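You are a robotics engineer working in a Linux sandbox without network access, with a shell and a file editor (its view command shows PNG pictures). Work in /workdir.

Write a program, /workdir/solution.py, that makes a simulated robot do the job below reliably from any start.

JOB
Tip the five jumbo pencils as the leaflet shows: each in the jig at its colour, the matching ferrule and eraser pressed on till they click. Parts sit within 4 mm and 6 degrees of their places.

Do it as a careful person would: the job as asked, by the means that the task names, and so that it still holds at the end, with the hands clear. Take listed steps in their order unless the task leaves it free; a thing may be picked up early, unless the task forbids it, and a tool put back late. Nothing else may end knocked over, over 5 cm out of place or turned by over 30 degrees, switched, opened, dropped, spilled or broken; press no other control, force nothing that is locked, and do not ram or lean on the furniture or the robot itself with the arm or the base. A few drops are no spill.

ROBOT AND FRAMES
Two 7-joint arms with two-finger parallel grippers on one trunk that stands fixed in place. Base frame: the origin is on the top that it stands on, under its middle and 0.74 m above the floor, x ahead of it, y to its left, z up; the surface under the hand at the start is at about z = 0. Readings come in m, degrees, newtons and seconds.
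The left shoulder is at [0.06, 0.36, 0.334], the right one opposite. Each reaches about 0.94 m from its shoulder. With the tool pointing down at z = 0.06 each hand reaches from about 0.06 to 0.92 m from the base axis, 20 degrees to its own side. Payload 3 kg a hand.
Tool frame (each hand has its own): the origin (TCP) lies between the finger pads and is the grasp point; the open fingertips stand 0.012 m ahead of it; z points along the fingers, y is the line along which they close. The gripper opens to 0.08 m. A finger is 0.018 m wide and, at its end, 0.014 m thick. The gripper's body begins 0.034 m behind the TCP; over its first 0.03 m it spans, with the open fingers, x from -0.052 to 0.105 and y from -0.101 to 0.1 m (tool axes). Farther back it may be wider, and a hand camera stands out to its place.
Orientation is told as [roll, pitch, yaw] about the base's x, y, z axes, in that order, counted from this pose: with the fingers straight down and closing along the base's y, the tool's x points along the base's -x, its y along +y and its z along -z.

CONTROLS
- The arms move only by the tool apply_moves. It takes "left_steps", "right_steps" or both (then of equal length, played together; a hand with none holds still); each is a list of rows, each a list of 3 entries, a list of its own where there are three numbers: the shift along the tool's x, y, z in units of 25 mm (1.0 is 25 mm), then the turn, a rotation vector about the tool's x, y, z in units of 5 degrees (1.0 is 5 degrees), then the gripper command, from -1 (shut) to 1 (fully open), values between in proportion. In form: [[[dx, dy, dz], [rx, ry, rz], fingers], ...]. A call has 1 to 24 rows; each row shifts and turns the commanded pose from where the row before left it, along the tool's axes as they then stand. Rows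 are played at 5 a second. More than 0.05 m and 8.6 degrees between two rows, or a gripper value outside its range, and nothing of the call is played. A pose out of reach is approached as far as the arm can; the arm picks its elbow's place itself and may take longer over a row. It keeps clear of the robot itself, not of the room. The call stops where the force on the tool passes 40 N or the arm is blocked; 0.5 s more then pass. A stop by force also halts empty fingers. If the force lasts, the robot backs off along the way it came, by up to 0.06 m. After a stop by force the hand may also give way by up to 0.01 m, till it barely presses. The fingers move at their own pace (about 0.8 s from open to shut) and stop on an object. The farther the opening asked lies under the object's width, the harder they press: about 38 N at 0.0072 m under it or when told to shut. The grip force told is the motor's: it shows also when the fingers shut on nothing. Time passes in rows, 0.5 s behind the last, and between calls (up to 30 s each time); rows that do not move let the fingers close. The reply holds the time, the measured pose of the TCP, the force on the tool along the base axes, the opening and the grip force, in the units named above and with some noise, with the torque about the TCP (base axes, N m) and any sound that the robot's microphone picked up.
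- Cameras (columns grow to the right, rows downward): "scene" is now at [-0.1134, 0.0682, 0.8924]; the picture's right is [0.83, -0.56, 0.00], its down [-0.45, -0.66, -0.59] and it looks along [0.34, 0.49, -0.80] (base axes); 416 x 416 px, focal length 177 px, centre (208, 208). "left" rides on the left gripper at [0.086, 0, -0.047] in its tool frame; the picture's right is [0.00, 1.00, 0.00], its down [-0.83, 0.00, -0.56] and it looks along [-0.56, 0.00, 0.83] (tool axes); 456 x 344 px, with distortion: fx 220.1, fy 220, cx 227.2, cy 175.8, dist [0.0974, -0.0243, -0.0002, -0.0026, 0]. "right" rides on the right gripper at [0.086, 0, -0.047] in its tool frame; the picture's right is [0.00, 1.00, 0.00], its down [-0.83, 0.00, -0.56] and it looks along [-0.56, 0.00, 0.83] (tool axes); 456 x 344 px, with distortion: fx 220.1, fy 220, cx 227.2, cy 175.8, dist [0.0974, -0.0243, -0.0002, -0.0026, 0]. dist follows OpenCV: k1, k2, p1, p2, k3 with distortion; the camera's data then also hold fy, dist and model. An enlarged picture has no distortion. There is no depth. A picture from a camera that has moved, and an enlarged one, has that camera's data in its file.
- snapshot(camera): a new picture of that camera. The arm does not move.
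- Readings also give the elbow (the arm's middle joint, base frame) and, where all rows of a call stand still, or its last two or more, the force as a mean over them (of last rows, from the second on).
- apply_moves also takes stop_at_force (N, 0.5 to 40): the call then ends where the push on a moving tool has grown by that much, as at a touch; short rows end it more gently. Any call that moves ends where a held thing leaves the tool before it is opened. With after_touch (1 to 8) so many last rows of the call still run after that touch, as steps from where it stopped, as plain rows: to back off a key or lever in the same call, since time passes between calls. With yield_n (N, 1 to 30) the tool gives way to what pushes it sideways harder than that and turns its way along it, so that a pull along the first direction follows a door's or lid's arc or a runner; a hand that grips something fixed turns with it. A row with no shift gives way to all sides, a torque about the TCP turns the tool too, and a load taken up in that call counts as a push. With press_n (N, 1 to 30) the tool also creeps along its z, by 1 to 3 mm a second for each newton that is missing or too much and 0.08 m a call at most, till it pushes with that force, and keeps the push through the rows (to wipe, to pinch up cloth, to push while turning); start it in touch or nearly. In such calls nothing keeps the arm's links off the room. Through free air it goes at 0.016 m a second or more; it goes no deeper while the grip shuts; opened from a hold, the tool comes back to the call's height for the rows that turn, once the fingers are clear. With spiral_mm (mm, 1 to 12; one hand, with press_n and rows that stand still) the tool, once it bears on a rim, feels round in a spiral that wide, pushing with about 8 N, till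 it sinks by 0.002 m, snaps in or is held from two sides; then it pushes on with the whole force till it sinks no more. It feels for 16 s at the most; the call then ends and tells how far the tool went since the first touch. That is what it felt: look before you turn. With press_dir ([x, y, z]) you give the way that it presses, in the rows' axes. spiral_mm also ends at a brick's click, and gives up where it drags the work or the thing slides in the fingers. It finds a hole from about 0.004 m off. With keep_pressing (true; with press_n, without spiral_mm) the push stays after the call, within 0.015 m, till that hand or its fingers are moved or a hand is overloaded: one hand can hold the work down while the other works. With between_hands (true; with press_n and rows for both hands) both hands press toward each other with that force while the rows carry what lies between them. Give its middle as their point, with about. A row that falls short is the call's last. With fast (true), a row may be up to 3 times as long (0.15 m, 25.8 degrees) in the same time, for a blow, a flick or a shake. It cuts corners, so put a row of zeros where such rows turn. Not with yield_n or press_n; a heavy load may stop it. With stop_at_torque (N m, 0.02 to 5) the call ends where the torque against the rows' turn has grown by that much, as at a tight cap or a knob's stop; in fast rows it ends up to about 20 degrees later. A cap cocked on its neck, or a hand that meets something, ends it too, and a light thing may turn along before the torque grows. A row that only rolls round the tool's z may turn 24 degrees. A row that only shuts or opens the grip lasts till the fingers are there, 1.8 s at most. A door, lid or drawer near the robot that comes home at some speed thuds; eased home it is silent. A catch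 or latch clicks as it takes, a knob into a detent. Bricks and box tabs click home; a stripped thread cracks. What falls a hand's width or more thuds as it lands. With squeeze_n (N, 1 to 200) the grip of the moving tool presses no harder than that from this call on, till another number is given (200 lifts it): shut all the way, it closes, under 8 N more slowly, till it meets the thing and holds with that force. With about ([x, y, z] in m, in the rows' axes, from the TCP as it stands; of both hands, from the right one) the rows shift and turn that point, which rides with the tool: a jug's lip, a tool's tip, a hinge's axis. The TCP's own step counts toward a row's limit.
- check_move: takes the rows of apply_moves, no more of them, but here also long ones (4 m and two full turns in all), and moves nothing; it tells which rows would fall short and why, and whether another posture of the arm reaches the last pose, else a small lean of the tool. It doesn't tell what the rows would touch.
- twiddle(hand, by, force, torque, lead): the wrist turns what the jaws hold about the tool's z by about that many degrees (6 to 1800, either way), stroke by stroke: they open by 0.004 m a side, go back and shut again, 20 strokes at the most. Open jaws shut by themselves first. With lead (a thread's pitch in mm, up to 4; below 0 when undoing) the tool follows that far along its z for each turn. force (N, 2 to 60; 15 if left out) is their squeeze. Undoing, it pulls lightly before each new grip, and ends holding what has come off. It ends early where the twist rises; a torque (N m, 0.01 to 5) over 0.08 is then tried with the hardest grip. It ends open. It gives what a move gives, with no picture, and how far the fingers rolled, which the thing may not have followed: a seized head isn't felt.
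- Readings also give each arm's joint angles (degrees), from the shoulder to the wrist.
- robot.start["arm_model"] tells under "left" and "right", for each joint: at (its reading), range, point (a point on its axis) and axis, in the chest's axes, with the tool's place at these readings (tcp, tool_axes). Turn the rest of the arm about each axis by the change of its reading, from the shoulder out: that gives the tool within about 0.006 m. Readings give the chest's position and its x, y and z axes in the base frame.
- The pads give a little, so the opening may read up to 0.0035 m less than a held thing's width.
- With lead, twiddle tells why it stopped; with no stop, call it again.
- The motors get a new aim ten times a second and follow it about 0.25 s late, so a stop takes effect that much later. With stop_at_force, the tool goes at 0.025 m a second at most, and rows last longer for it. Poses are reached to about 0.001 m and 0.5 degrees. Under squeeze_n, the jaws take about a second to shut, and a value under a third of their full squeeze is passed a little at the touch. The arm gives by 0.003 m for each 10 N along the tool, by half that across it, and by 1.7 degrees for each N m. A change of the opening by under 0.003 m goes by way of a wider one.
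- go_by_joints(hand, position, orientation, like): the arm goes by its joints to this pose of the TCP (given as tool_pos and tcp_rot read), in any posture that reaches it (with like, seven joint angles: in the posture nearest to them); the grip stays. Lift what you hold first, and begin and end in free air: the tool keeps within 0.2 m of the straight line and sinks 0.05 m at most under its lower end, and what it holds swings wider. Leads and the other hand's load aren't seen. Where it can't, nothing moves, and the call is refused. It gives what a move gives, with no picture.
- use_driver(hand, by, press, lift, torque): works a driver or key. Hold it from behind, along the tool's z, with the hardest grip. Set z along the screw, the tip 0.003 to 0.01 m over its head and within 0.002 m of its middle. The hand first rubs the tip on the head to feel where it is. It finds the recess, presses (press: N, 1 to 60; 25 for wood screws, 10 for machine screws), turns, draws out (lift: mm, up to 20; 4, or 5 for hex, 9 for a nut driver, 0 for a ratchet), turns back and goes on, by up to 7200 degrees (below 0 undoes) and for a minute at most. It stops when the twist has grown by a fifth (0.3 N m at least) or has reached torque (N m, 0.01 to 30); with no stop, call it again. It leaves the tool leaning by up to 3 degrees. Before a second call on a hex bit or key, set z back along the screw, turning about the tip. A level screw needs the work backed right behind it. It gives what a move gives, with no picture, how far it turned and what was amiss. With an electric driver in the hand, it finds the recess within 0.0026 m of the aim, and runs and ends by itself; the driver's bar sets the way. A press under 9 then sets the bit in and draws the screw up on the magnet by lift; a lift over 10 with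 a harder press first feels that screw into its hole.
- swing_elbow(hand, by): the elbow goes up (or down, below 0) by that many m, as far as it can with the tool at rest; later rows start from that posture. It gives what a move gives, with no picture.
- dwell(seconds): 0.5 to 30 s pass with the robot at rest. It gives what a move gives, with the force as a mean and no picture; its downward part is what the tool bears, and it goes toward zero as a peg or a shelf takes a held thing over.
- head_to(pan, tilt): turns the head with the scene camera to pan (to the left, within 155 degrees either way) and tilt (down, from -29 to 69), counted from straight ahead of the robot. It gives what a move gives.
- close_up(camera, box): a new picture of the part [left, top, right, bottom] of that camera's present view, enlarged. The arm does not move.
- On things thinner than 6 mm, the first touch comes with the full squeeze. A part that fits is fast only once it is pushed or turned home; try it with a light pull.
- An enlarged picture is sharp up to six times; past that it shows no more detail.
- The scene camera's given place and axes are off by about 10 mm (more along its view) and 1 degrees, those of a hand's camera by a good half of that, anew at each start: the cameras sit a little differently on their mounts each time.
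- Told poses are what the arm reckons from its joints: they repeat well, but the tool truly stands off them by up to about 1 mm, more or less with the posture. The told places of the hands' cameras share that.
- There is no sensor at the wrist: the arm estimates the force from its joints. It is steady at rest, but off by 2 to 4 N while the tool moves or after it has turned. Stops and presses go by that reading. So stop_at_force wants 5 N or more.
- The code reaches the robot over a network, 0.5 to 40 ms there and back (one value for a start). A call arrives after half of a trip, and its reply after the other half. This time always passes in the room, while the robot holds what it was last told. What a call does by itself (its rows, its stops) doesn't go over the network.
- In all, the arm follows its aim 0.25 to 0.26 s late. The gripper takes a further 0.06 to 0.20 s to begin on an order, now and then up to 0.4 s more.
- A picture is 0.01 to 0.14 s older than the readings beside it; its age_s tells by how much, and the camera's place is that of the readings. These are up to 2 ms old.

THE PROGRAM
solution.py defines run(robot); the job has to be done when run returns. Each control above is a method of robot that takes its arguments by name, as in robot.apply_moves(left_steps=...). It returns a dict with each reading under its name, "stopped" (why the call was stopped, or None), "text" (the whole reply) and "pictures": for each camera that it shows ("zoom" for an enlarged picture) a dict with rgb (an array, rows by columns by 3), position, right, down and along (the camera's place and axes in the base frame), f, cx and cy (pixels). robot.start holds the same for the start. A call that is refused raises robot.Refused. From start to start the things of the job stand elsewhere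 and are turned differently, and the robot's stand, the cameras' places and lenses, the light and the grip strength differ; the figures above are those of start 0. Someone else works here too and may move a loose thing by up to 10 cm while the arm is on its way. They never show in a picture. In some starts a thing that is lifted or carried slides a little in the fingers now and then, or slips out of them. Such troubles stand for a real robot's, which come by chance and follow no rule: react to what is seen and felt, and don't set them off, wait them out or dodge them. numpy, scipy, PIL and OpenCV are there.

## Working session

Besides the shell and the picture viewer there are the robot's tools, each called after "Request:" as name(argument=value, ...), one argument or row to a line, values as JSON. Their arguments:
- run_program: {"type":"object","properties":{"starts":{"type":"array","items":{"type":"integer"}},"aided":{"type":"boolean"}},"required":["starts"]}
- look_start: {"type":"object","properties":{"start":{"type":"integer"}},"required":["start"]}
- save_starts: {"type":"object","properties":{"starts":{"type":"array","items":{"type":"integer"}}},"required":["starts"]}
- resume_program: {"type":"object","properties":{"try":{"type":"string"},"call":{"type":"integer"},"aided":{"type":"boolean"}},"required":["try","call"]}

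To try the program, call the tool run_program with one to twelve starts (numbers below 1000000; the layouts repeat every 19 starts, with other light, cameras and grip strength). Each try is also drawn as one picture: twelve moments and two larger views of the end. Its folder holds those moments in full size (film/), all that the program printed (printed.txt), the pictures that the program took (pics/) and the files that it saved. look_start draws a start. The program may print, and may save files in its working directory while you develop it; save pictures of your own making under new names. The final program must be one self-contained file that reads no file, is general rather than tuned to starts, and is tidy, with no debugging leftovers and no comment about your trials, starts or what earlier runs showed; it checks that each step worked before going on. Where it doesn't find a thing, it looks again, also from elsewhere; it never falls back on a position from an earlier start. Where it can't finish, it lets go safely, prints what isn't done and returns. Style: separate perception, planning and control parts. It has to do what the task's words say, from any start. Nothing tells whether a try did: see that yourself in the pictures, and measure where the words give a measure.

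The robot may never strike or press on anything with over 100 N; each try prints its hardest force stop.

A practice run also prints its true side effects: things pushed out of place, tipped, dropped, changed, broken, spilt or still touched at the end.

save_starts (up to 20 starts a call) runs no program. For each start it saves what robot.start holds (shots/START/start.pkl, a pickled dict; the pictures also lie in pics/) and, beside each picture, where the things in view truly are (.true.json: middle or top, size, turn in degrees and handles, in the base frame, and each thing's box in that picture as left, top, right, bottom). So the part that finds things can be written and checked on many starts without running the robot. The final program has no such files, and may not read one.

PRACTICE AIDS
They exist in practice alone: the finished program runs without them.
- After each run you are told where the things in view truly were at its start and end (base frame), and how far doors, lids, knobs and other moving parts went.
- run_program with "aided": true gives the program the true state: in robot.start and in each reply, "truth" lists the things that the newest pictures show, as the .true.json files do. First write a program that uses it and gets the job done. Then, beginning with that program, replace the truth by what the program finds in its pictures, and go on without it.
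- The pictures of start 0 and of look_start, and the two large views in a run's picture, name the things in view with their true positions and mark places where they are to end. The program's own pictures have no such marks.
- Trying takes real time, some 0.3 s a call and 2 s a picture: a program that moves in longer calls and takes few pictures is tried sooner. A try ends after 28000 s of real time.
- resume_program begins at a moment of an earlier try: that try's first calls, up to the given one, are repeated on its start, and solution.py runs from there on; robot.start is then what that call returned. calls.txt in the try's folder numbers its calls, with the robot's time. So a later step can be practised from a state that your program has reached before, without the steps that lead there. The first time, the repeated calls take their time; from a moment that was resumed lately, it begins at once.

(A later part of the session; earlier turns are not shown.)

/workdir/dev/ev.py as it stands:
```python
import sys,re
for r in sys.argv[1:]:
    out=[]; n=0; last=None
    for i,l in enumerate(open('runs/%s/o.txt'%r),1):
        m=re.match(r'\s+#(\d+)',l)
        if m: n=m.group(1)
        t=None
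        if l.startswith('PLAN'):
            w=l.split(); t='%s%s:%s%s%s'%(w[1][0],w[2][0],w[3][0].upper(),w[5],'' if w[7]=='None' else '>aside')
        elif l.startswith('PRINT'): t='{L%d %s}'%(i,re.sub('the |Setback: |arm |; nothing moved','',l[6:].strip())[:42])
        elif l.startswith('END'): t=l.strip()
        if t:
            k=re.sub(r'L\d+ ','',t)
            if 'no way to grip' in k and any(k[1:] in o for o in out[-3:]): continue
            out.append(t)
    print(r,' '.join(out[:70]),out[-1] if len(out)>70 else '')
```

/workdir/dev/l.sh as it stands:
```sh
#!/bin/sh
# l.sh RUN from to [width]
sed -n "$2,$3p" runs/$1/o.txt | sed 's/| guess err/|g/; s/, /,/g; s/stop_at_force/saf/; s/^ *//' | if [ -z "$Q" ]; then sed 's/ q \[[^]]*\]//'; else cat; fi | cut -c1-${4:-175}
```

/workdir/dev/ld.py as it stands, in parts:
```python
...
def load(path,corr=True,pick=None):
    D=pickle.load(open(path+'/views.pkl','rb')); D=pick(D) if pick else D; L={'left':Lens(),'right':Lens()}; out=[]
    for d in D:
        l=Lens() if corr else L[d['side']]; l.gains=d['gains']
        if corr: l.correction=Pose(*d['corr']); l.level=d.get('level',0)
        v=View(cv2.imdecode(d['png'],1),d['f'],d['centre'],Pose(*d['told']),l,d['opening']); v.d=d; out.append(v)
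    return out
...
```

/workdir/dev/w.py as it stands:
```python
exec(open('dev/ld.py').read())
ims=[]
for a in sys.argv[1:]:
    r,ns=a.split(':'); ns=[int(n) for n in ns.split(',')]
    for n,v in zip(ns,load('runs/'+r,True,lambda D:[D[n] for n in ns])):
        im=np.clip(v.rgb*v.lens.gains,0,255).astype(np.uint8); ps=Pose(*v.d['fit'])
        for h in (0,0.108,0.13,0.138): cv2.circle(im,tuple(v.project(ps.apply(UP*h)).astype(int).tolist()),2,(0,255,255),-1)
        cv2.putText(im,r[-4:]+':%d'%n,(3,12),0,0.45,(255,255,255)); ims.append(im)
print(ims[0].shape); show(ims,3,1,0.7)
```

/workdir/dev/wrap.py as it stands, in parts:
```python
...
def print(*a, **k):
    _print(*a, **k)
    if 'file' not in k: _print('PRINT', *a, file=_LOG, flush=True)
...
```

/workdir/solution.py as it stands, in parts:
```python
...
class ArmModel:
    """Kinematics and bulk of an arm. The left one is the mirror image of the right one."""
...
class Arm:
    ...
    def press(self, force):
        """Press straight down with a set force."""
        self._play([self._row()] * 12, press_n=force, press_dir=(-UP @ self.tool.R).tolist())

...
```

```bash
cd /workdir && cat > dev/t32.py <<'E'
import glob,re,sys
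for f in sorted(glob.glob('runs/02[0-9]*/o.txt')+glob.glob('runs/0[3-9]*/o.txt')):
    L=open(f).read().split('\n'); cur=None
    for i,l in enumerate(L+['> end']):
        if l.startswith('>') or l.startswith('PLAN'):
            if cur and 'pencil' not in cur['p'] and cur.get('pitch') is not None and (not cur['snap'] and cur['press'] or abs(cur['pitch'])>47): print(f[5:-6],cur['i'],cur['p'],cur.get('tilt'),cur['pitch'],'SNAP'*cur['snap'],cur['press'])
            cur=None
        if l.startswith('> pick'): part=' '.join(l.split()[3:5])
        if l.startswith('> mount'): cur=dict(p=part,i=i+1,snap=False,press=[])
        if cur:
            m=re.search(r'HELD.*?tilt [\d.]+/(\d+)',l)
            if m: cur['tilt']=m.group(1)
            if "'stop_at_force': 7" in l and 'pitch' not in cur: cur['pitch']=eval(re.findall(r'\[[^]]*\]',l)[1])[1]
            if 'press_n' in l: cur['press'].append(eval(re.search(r'F (\[[^]]*\])',l).group(1))[2])
            if 'snap' in l: cur['snap']=True
E
python dev/t32.py; dev/l.sh 031_start62 1189 1197 150; dev/l.sh 031_start62 892 892 600
```

```text
021_start38 507 blue ferrule 0 47.4 SNAP []
021_start38 547 purple ferrule 179 -54.6  [8.5, 11.1, 16.2]
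021_start38 832 red eraser 2 47.8 SNAP []
021_start40 1524 red eraser 180 -11.8  [7.1, 11.7, 15.1]
021_start43 427 green ferrule 179 -55.5  [8.3, 11.7, 14.7]
021_start43 813 red eraser 0 -0.1  [8.1, 12.5, 14.5]
021_start43 874 yellow eraser 0 0.5  [8.3, 9.4, 14.8]
021_start43 953 purple eraser 1 48.1 SNAP []
021_start46 674 purple eraser 1 47.4 SNAP [8.3]
021_start51 556 green ferrule 180 -63.7  []
021_start51 575 green ferrule 180 -63.6  []
021_start51 593 green ferrule 179 -63.6  [7.4, 11.2, 16.5]
021_start51 1340 yellow ferrule 180 -25.7  [8.3, 10.8, 15.2]
022_start60 998 red eraser 179 72.7  [8.5, 15.0]
022_start60 1080 red eraser 1 -71.9 SNAP []
022_start62 793 green ferrule 1 70.2  []
022_start62 840 green ferrule 0 69.6  []
022_start62 861 green ferrule 0 69.6 SNAP []
022_start70 733 green ferrule 180 -42.2  [9.6, 13.9]
022_start70 1055 yellow eraser 0 -24.7  [8.8]
024_start64 566 red ferrule 1 25.1  [5.6]
028_start63 508 purple ferrule 1 -12.4  [6.7]
028_start66 332 red ferrule 0 -12.1  [7.0]
028_start66 429 green ferrule 0 -0.3  [6.2]
028_start66 532 purple ferrule 0 -0.3  [5.6]
028_start67 628 blue ferrule 0 -25.4  [5.6]
028_start68 515 red ferrule 1 24.9  [4.3]
028_start68 636 green ferrule 0 -12.7  [8.2]
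028_start68 734 purple ferrule 0 -12.0  [7.3]
028_start68 830 yellow ferrule 1 -41.7  [7.5]
028_start69 407 green ferrule 0 -12.0  [7.9]
028_start69 466 blue ferrule 0 -0.4  [8.4]
028_start69 525 purple ferrule 0 -12.7  [5.9]
028_start71 457 green ferrule 0 -11.8  [4.7]
028_start73 487 blue ferrule 0 12.5  [9.7]
028_start73 596 yellow ferrule 0 -0.5  [3.0]
030_start34 477 green ferrule 178 -62.5  [8.0, 14.1]
030_start34 673 green ferrule 1 62.7 SNAP []
030_start58 581 yellow ferrule 0 -0.4  [8.2]
030_start68 616 red ferrule 1 -55.1 SNAP []
030_start70 417 red ferrule 0 37.7  [7.0]
030_start70 529 green ferrule 180 -42.1  [8.9, 15.2]
030_start70 611 green ferrule 0 -47.9 SNAP []
030_start70 1085 yellow eraser 180 -42.2  [4.7]
030_start70 1108 yellow eraser 180 -41.9  [8.3, 16.1]
030_start70 1254 yellow eraser 1 -47.7 SNAP []
030_start74 713 blue ferrule 0 12.2  [7.1]
031_start23 698 purple eraser 1 49.6 SNAP []
031_start57 563 purple ferrule 180 -63.0  [8.5, 15.2]
031_start57 647 purple ferrule 4 -71.7 SNAP []
031_start57 688 red ferrule 0 -55.4 SNAP []
031_start62 878 purple eraser 2 50.5 SNAP []
031_start62 949 red eraser 180 -63.0  []
031_start62 979 red eraser 180 -62.7  [8.5, 14.3]
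031_start62 1091 red eraser 180 12.0  [7.0, 14.5]
031_start62 1172 red eraser 1 62.6  [6.7, 14.2]
031_start62 1287 red eraser 179 71.1  [8.1, 14.4]
#1518 ap l 1601.9 [0.314,0.0708,0.1675] [0.4,62.6,30.2] F [-1.4,0.0,-0.6] 0.0264   
#1519 ap l 1603.8 [0.3139,0.0712,0.1946] [0.3,62.6,30.2] F [1.2,0.1,-0.6] 0.0264 {'saf': 20}  
fit v195 n1 red eraser  match 0.60 moved [0.1,0.0,0.2] err [1.3,-1.0,-0.7] tilt 0.0/0 |g [1.0,-1.0,-0.8] tilt 0.0/0
fit v195 n1 red eraser  match 0.60 moved [0.1,0.0,0.2] err [1.3,-1.0,-0.7] tilt 0.0/0 |g [1.0,-1.0,-0.8] tilt 0.0/0
#1521 ap l 1605.4 [0.3139,0.0712,0.1946] [0.3,62.6,30.2] F [1.3,0.3,-0.5] 0.0   
#1522 ap l 1606.9 [0.3092,0.0687,0.185] [0.4,62.6,30.2] F [0.7,-0.3,0.4] 0.0 {'saf': 9}  
edge off [-0.3,-0.3,0.7] was [4.4,2.2,10.3]
#1523 ap l 1609.1 [0.3098,0.0693,0.1795] [0.3,62.7,30.1] F [-0.3,-1.2,2.5] 0.0 {'saf': 7} stopped in row 8 (left hand): the force on the tool changed 
#1524 ap l 1612.0 [0.31,0.069,0.1779] [0.0,62.9,29.9] F [-2.4,-0.6,14.2] 0.0 {'press_n': 15}  
#1160 ap r 1214.2 [0.3045,-0.1232,0.1735] [-0.3,50.5,49.8] F [-1.0,0.2,1.2] 0.0094 {'saf': 7} stopped in row 11 (right hand): the force on the tool changed by as much as was asked; the commanded pose now lies on the row's line,as far along as the tool got ['heard: snap',"stopped in row 11 (right hand): the force on the tool changed by as much as was asked; the commanded pose now lies on the row's line,as far along as the tool got"]
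```

```bash
cd /workdir; python dev/ev.py 021_start43 022_start62 | cut -c1-900; dev/l.sh 021_start43 813 840 150 | grep -v " go \|edge off"
```

```text
021_start43 gf:L3.4>aside pf:L5.6>aside rp:R1.1 yp:R1.8 gp:R0.7 bp:R1.3 pp:R1.2 rf:L3.0 {L331 red ferrule is not where it was} yf:L1.6 gf:R7.6 bf:L3.4 pf:L2.3 rf:R6.0 {L568 there is no way to grip green ferrule} re:R4.5 ye:L1.8 {L873 Trying again: yellow eraser did not go hom} be:L5.8 pe:R5.6 {L972 there is no way to grip red eraser} {L1009 there is no way to grip yellow eraser} {L1427 there is no way to grip green ferrule} {L2117 Not fitted, or not seen in place: green fe} END real 6829 cpu 1526 sim 3979.6 
022_start62 gf:L2.7>aside pf:L5.6>aside {L161 left stopped: stopped (left hand): held th} re:L0.4>aside {L230 red eraser is not where it was} be:R1.2>aside rp:R1.0 yp:R3.3 {L358 Trying again: yellow pencil did not go hom} {L362 DROP yellow pencil [0.3  0.06 0.32]} {L367 yellow pencil slipped out} gp:R0.7 bp:R1.7 pp:R1.2 yp:L6.4>aside yp:L4.7 rf:L2.8 yf:L1.8 gf:L4.1 {L674 left stopped: stopped (left hand): held th} bf:L3.7 {L749 Trying again: blue ferrule did not go home} gf:R9.7 {L813 Trying again: green ferrule did not go hom} {L823 Trying again: green pencil is not where it} {L831 Trying again: green pencil is not where it} {L839 Trying again: green pencil is not where it} {L860 Trying again: green ferrule did not go hom} {L881 there is no way to grip purple ferrule} {L937 CRASH ^^^^^^^^^^^^^^^^^^^^^^^^^} END real 2009 cpu 286 sim 1288.5 
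> mount right cpu 343
#1486 ap r 1317.0 [0.3051,0.0666,0.2111] [0.2,-0.3,109.8] F [0.9,0.8,1.7] 0.0098   
#1488 ap r 1317.9 [0.3049,0.0659,0.2053] [-0.3,-0.1,110.3] F [0.5,0.2,1.5] 0.0098   
#1489 ap r 1319.0 [0.3228,0.0879,0.205] [-0.3,-0.1,110.3] F [0.6,0.6,1.7] 0.0098   
fit v147 n1 red ferrule  match 0.97 moved [0.8,-0.1,0.4] err [0.1,-0.4,-0.4] tilt 0.0/0 |g [-0.7,-0.3,0.0] tilt 0.0/0
fit v147 n1 red ferrule  match 0.97 moved [0.8,-0.1,0.4] err [0.1,-0.4,-0.4] tilt 0.0/0 |g [-0.7,-0.3,0.0] tilt 0.0/0
#1491 ap r 1320.4 [0.2765,0.071,0.205] [-0.2,-0.1,110.3] F [1.2,1.1,1.7] 0.0098   
fit v148 n1 red ferrule  match 0.96 moved [-0.3,-0.0,0.2] err [-0.1,-0.4,-0.6] tilt 0.0/0 |g [0.1,-0.4,-0.4] tilt 0.0/0
fit v148 n2 red ferrule  match 0.95 moved [-0.1,0.0,0.1] err [-0.0,-0.4,-0.6] tilt 0.0/0 |g [0.1,-0.4,-0.4] tilt 0.0/0
fit v149 n1 red eraser HELD match 1.00 moved [-0.0,-0.0,-0.0] err [-0.3,-0.8,-0.2] tilt 0.2/0 |g [-0.2,-0.8,-0.2] tilt 0.2/0
#1494 ap r 1321.6 [0.3048,0.0656,0.2048] [-0.1,-0.1,109.8] F [2.2,1.3,1.4] 0.0098   
#1495 ap r 1324.1 [0.3053,0.0659,0.1794] [-0.1,-0.1,109.8] F [-0.1,0.4,1.9] 0.0098 {'saf': 9}  
#1496 ap r 1326.6 [0.3054,0.0661,0.1663] [-0.2,-0.1,109.9] F [0.4,-0.5,1.2] 0.0098 {'saf': 7}  
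#1497 ap r 1329.5 [0.3053,0.0669,0.1662] [-0.3,-0.2,109.9] F [-1.8,1.0,8.1] 0.0098 {'press_n': 8}  
#1498 ap r 1332.4 [0.3054,0.0672,0.1661] [-0.4,-0.3,109.9] F [-1.8,0.7,12.5] 0.0098 {'press_n': 12}  
#1499 ap r 1335.3 [0.3061,0.0673,0.166] [-0.4,-0.3,109.9] F [-1.7,-0.5,14.5] 0.0098 {'press_n': 15}  
#1500 ap r 1337.5 [0.3063,0.0673,0.1663] [-0.4,-0.3,109.9] F [-1.6,-0.2,-0.4] 0.0259   
#1501 ap r 1339.4 [0.3044,0.0655,0.1882] [-0.2,0.2,109.8] F [0.2,0.6,-1.3] 0.0259 {'saf': 20}  
fit v150 n1 red eraser  match 0.90 moved [0.7,1.4,0.0] err [-0.6,-0.9,-0.4] tilt 0.4/0 |g [-1.3,-2.2,-0.4] tilt 0.4/0
fit v150 n1 red eraser  match 0.90 moved [0.7,1.4,0.0] err [-0.6,-0.9,-0.4] tilt 0.4/0 |g [-1.3,-2.2,-0.4] tilt 0.4/0
#1503 ap r 1340.5 [0.3052,0.0664,0.2113] [0.6,-0.6,109.9] F [0.8,0.5,-0.9] 0.0259   
PLAN yellow eraser left cost 1.8 place None cpu 10.8
> pick left yellow eraser cpu 355
#1504 ap l 1353.3 [0.2998,0.561,0.4572] [0.2,0.2,40.2] F [-4.0,4.3,-0.7] 0.0259   
#1507 ap r 1357.8 [0.2991,-0.5612,0.4577] [-0.1,0.0,-40.0] F [-0.5,-0.6,-0.9] 0.0259   
```

```bash
cd /workdir && cat > /tmp/t6.py <<'E'
import pickle,numpy as np
D=pickle.load(open('runs/031_start62/views.pkl','rb'))
for n,d in enumerate(D):
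    if d['tag']=='look' and d.get('colour')=='red':
        T=[(t['name'][:6],t['centre'],t.get('tilt'),t.get('yaw'),t.get('foot_top_z')) for t in d['truth'] or [] if abs(t['centre'][0]-.305)<.01 and abs(t['centre'][1]-.066)<.01 and t['centre'][2]<0.17]
        if len(T)>2: print(n,T)
E
python /tmp/t6.py; rm -f pics/m.png; python dev/w.py 031_start62:182,192,195
```

```text
159 [('jumbo ', [0.305, 0.066, 0.075], 0, -45.0, [0.006, 0.144]), ('ferrul', [0.305, 0.066, 0.145], 0, -108.0, [0.136, 0.154]), ('eraser', [0.305, 0.066, 0.156], 180, -110.0, [0.146, 0.167])]
160 [('jumbo ', [0.305, 0.066, 0.075], 0, -45.0, [0.006, 0.144]), ('ferrul', [0.305, 0.066, 0.145], 0, -108.0, [0.136, 0.154]), ('eraser', [0.305, 0.066, 0.156], 180, -110.0, [0.146, 0.167])]
161 [('jumbo ', [0.305, 0.066, 0.075], 0, -45.0, [0.006, 0.144]), ('ferrul', [0.305, 0.066, 0.145], 0, -108.0, [0.136, 0.154]), ('eraser', [0.305, 0.066, 0.156], 180, -110.0, [0.146, 0.167])]
162 [('jumbo ', [0.305, 0.066, 0.075], 0, -45.0, [0.006, 0.144]), ('ferrul', [0.305, 0.066, 0.145], 0, -108.0, [0.136, 0.154]), ('eraser', [0.305, 0.066, 0.156], 180, -110.0, [0.146, 0.167])]
182 [('jumbo ', [0.305, 0.066, 0.075], 0, -44.0, [0.006, 0.144]), ('ferrul', [0.305, 0.066, 0.145], 0, -107.0, [0.136, 0.154]), ('eraser', [0.305, 0.066, 0.156], 180, 135.0, [0.146, 0.167])]
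183 [('jumbo ', [0.305, 0.066, 0.075], 0, -44.0, [0.006, 0.144]), ('ferrul', [0.305, 0.066, 0.145], 0, -107.0, [0.136, 0.154]), ('eraser', [0.305, 0.066, 0.156], 180, 135.0, [0.146, 0.167])]
184 [('jumbo ', [0.305, 0.066, 0.075], 0, -44.0, [0.006, 0.144]), ('ferrul', [0.305, 0.066, 0.145], 0, -107.0, [0.136, 0.154]), ('eraser', [0.305, 0.066, 0.156], 180, 135.0, [0.146, 0.167])]
185 [('jumbo ', [0.305, 0.066, 0.075], 0, -44.0, [0.006, 0.144]), ('ferrul', [0.305, 0.066, 0.145], 0, -107.0, [0.136, 0.154]), ('eraser', [0.305, 0.066, 0.156], 180, 135.0, [0.146, 0.167])]
195 [('jumbo ', [0.305, 0.066, 0.075], 0, -44.0, [0.006, 0.144]), ('ferrul', [0.305, 0.066, 0.145], 0, -107.0, [0.136, 0.154]), ('eraser', [0.305, 0.066, 0.157], 0, -163.0, [0.147, 0.168])]
196 [('jumbo ', [0.305, 0.066, 0.075], 0, -45.0, [0.006, 0.144]), ('ferrul', [0.305, 0.066, 0.145], 0, -108.0, [0.136, 0.154]), ('eraser', [0.305, 0.066, 0.157], 0, -164.0, [0.147, 0.168])]
197 [('jumbo ', [0.305, 0.066, 0.075], 0, -45.0, [0.006, 0.144]), ('ferrul', [0.305, 0.066, 0.145], 0, -108.0, [0.136, 0.154]), ('eraser', [0.305, 0.066, 0.157], 0, -164.0, [0.147, 0.168])]
198 [('jumbo ', [0.305, 0.066, 0.075], 0, -45.0, [0.006, 0.144]), ('ferrul', [0.305, 0.066, 0.145], 0, -108.0, [0.136, 0.154]), ('eraser', [0.305, 0.066, 0.157], 0, -164.0, [0.147, 0.168])]
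218 [('jumbo ', [0.305, 0.066, 0.075], 0, -45.0, [0.006, 0.144]), ('ferrul', [0.305, 0.066, 0.145], 0, -108.0, [0.136, 0.154]), ('eraser', [0.305, 0.066, 0.156], 180, -1.0, [0.146, 0.167])]
219 [('jumbo ', [0.305, 0.066, 0.075], 0, -45.0, [0.006, 0.144]), ('ferrul', [0.305, 0.066, 0.145], 0, -108.0, [0.136, 0.154]), ('eraser', [0.305, 0.066, 0.156], 180, -1.0, [0.146, 0.167])]
220 [('jumbo ', [0.305, 0.066, 0.075], 0, -45.0, [0.006, 0.144]), ('ferrul', [0.305, 0.066, 0.145], 0, -108.0, [0.136, 0.154]), ('eraser', [0.305, 0.066, 0.156], 180, -1.0, [0.146, 0.167])]
221 [('jumbo ', [0.305, 0.066, 0.075], 0, -45.0, [0.006, 0.144]), ('ferrul', [0.305, 0.066, 0.145], 0, -108.0, [0.136, 0.154]), ('eraser', [0.305, 0.066, 0.156], 180, -1.0, [0.146, 0.167])]
(347, 456, 3)
```

View /workdir/pics/m.png

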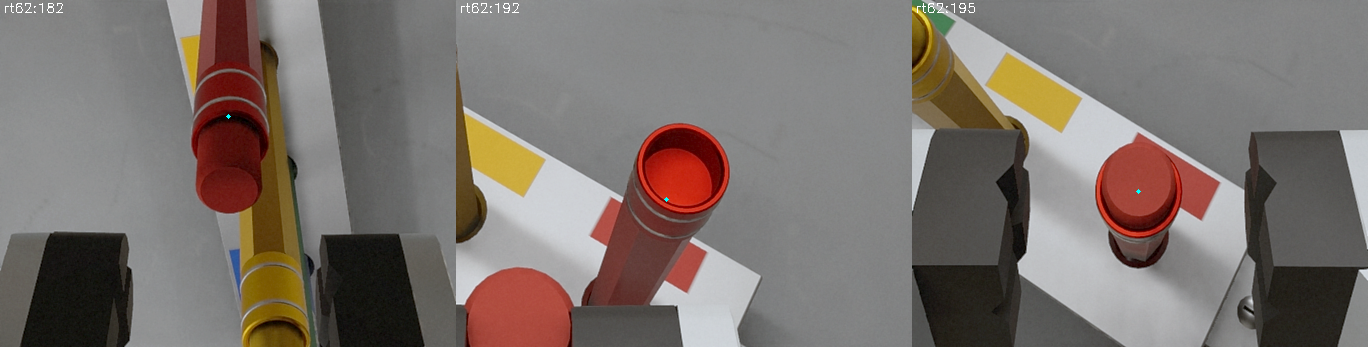

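```bash
cd /workdir && grep -n "^ *151[4-9]\b" runs/031_start62/calls.txt | cut -c1-150; cat > dev/r1.py <<'E'

def run(robot):
    rd = dict(robot.start)
    if 'left' not in rd.get('pictures', {}): rd['pictures'] = {'left': None}
    if 'arm_model' not in rd: ArmModel.__init__ = lambda *a: None; rd['arm_model'] = {'left': None}
    a = Arm(robot, 'left', rd); a._fingers = -1.0
    def s(t): print(t, rd['left_tool_pos'], rd['left_tcp_rot'], rd['left_force'], rd['left_opening'], a.clicked)
    s('start')
    for f in (9, 9, 12, 15, 20):
        a.press(f); s(f)
        if a.clicked: break
E
cat src/*.py dev/r1.py > solution.py; python -m py_compile solution.py
```

```text
1514:1514 1591.4 s apply_moves
1515:1515 1593.9 s apply_moves
1516:1516 1596.6 s apply_moves
1517:1517 1599.5 s apply_moves
1518:1518 1601.9 s apply_moves
1519:1519 1603.8 s apply_moves
```

```bash
cd /workdir && wc -l src/*.py && cat mk.sh && cat dev/r1.py && cat dev/ed.py
```

```text
  458 src/1_model.py
  227 src/2_views.py
  154 src/3_rods.py
  198 src/4_bench.py
  218 src/5_motion.py
  304 src/6_grips.py
  187 src/7_control.py
  360 src/8_job.py
 2106 total
#!/bin/sh
# mk.sh        -> final program ; mk.sh dev [extra files] -> with the logging wrapper
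if [ "$1" = dev ]; then shift; cat src/*.py dev/wrap.py "$@" > solution.py; else cat src/*.py > solution.py; fi
python -m py_compile solution.py

def run(robot):
    rd = dict(robot.start)
    if 'left' not in rd.get('pictures', {}): rd['pictures'] = {'left': None}
    if 'arm_model' not in rd: ArmModel.__init__ = lambda *a: None; rd['arm_model'] = {'left': None}
    a = Arm(robot, 'left', rd); a._fingers = -1.0
    def s(t): print(t, rd['left_tool_pos'], rd['left_tcp_rot'], rd['left_force'], rd['left_opening'], a.clicked)
    s('start')
    for f in (9, 9, 12, 15, 20):
        a.press(f); s(f)
        if a.clicked: break
def sub(path, old, new):
    s = open(path).read(); assert s.count(old) == 1, (path, old, s.count(old)); open(path, 'w').write(s.replace(old, new))
def between(path, a, b, new):
    s = open(path).read(); i = s.index(a); j = s.index(b, i) if b else len(s); open(path, 'w').write(s[:i] + new + s[j:])
import glob
M,V,R,B,O,G,C,J=sorted(glob.glob('/workdir/src/*.py'))
```

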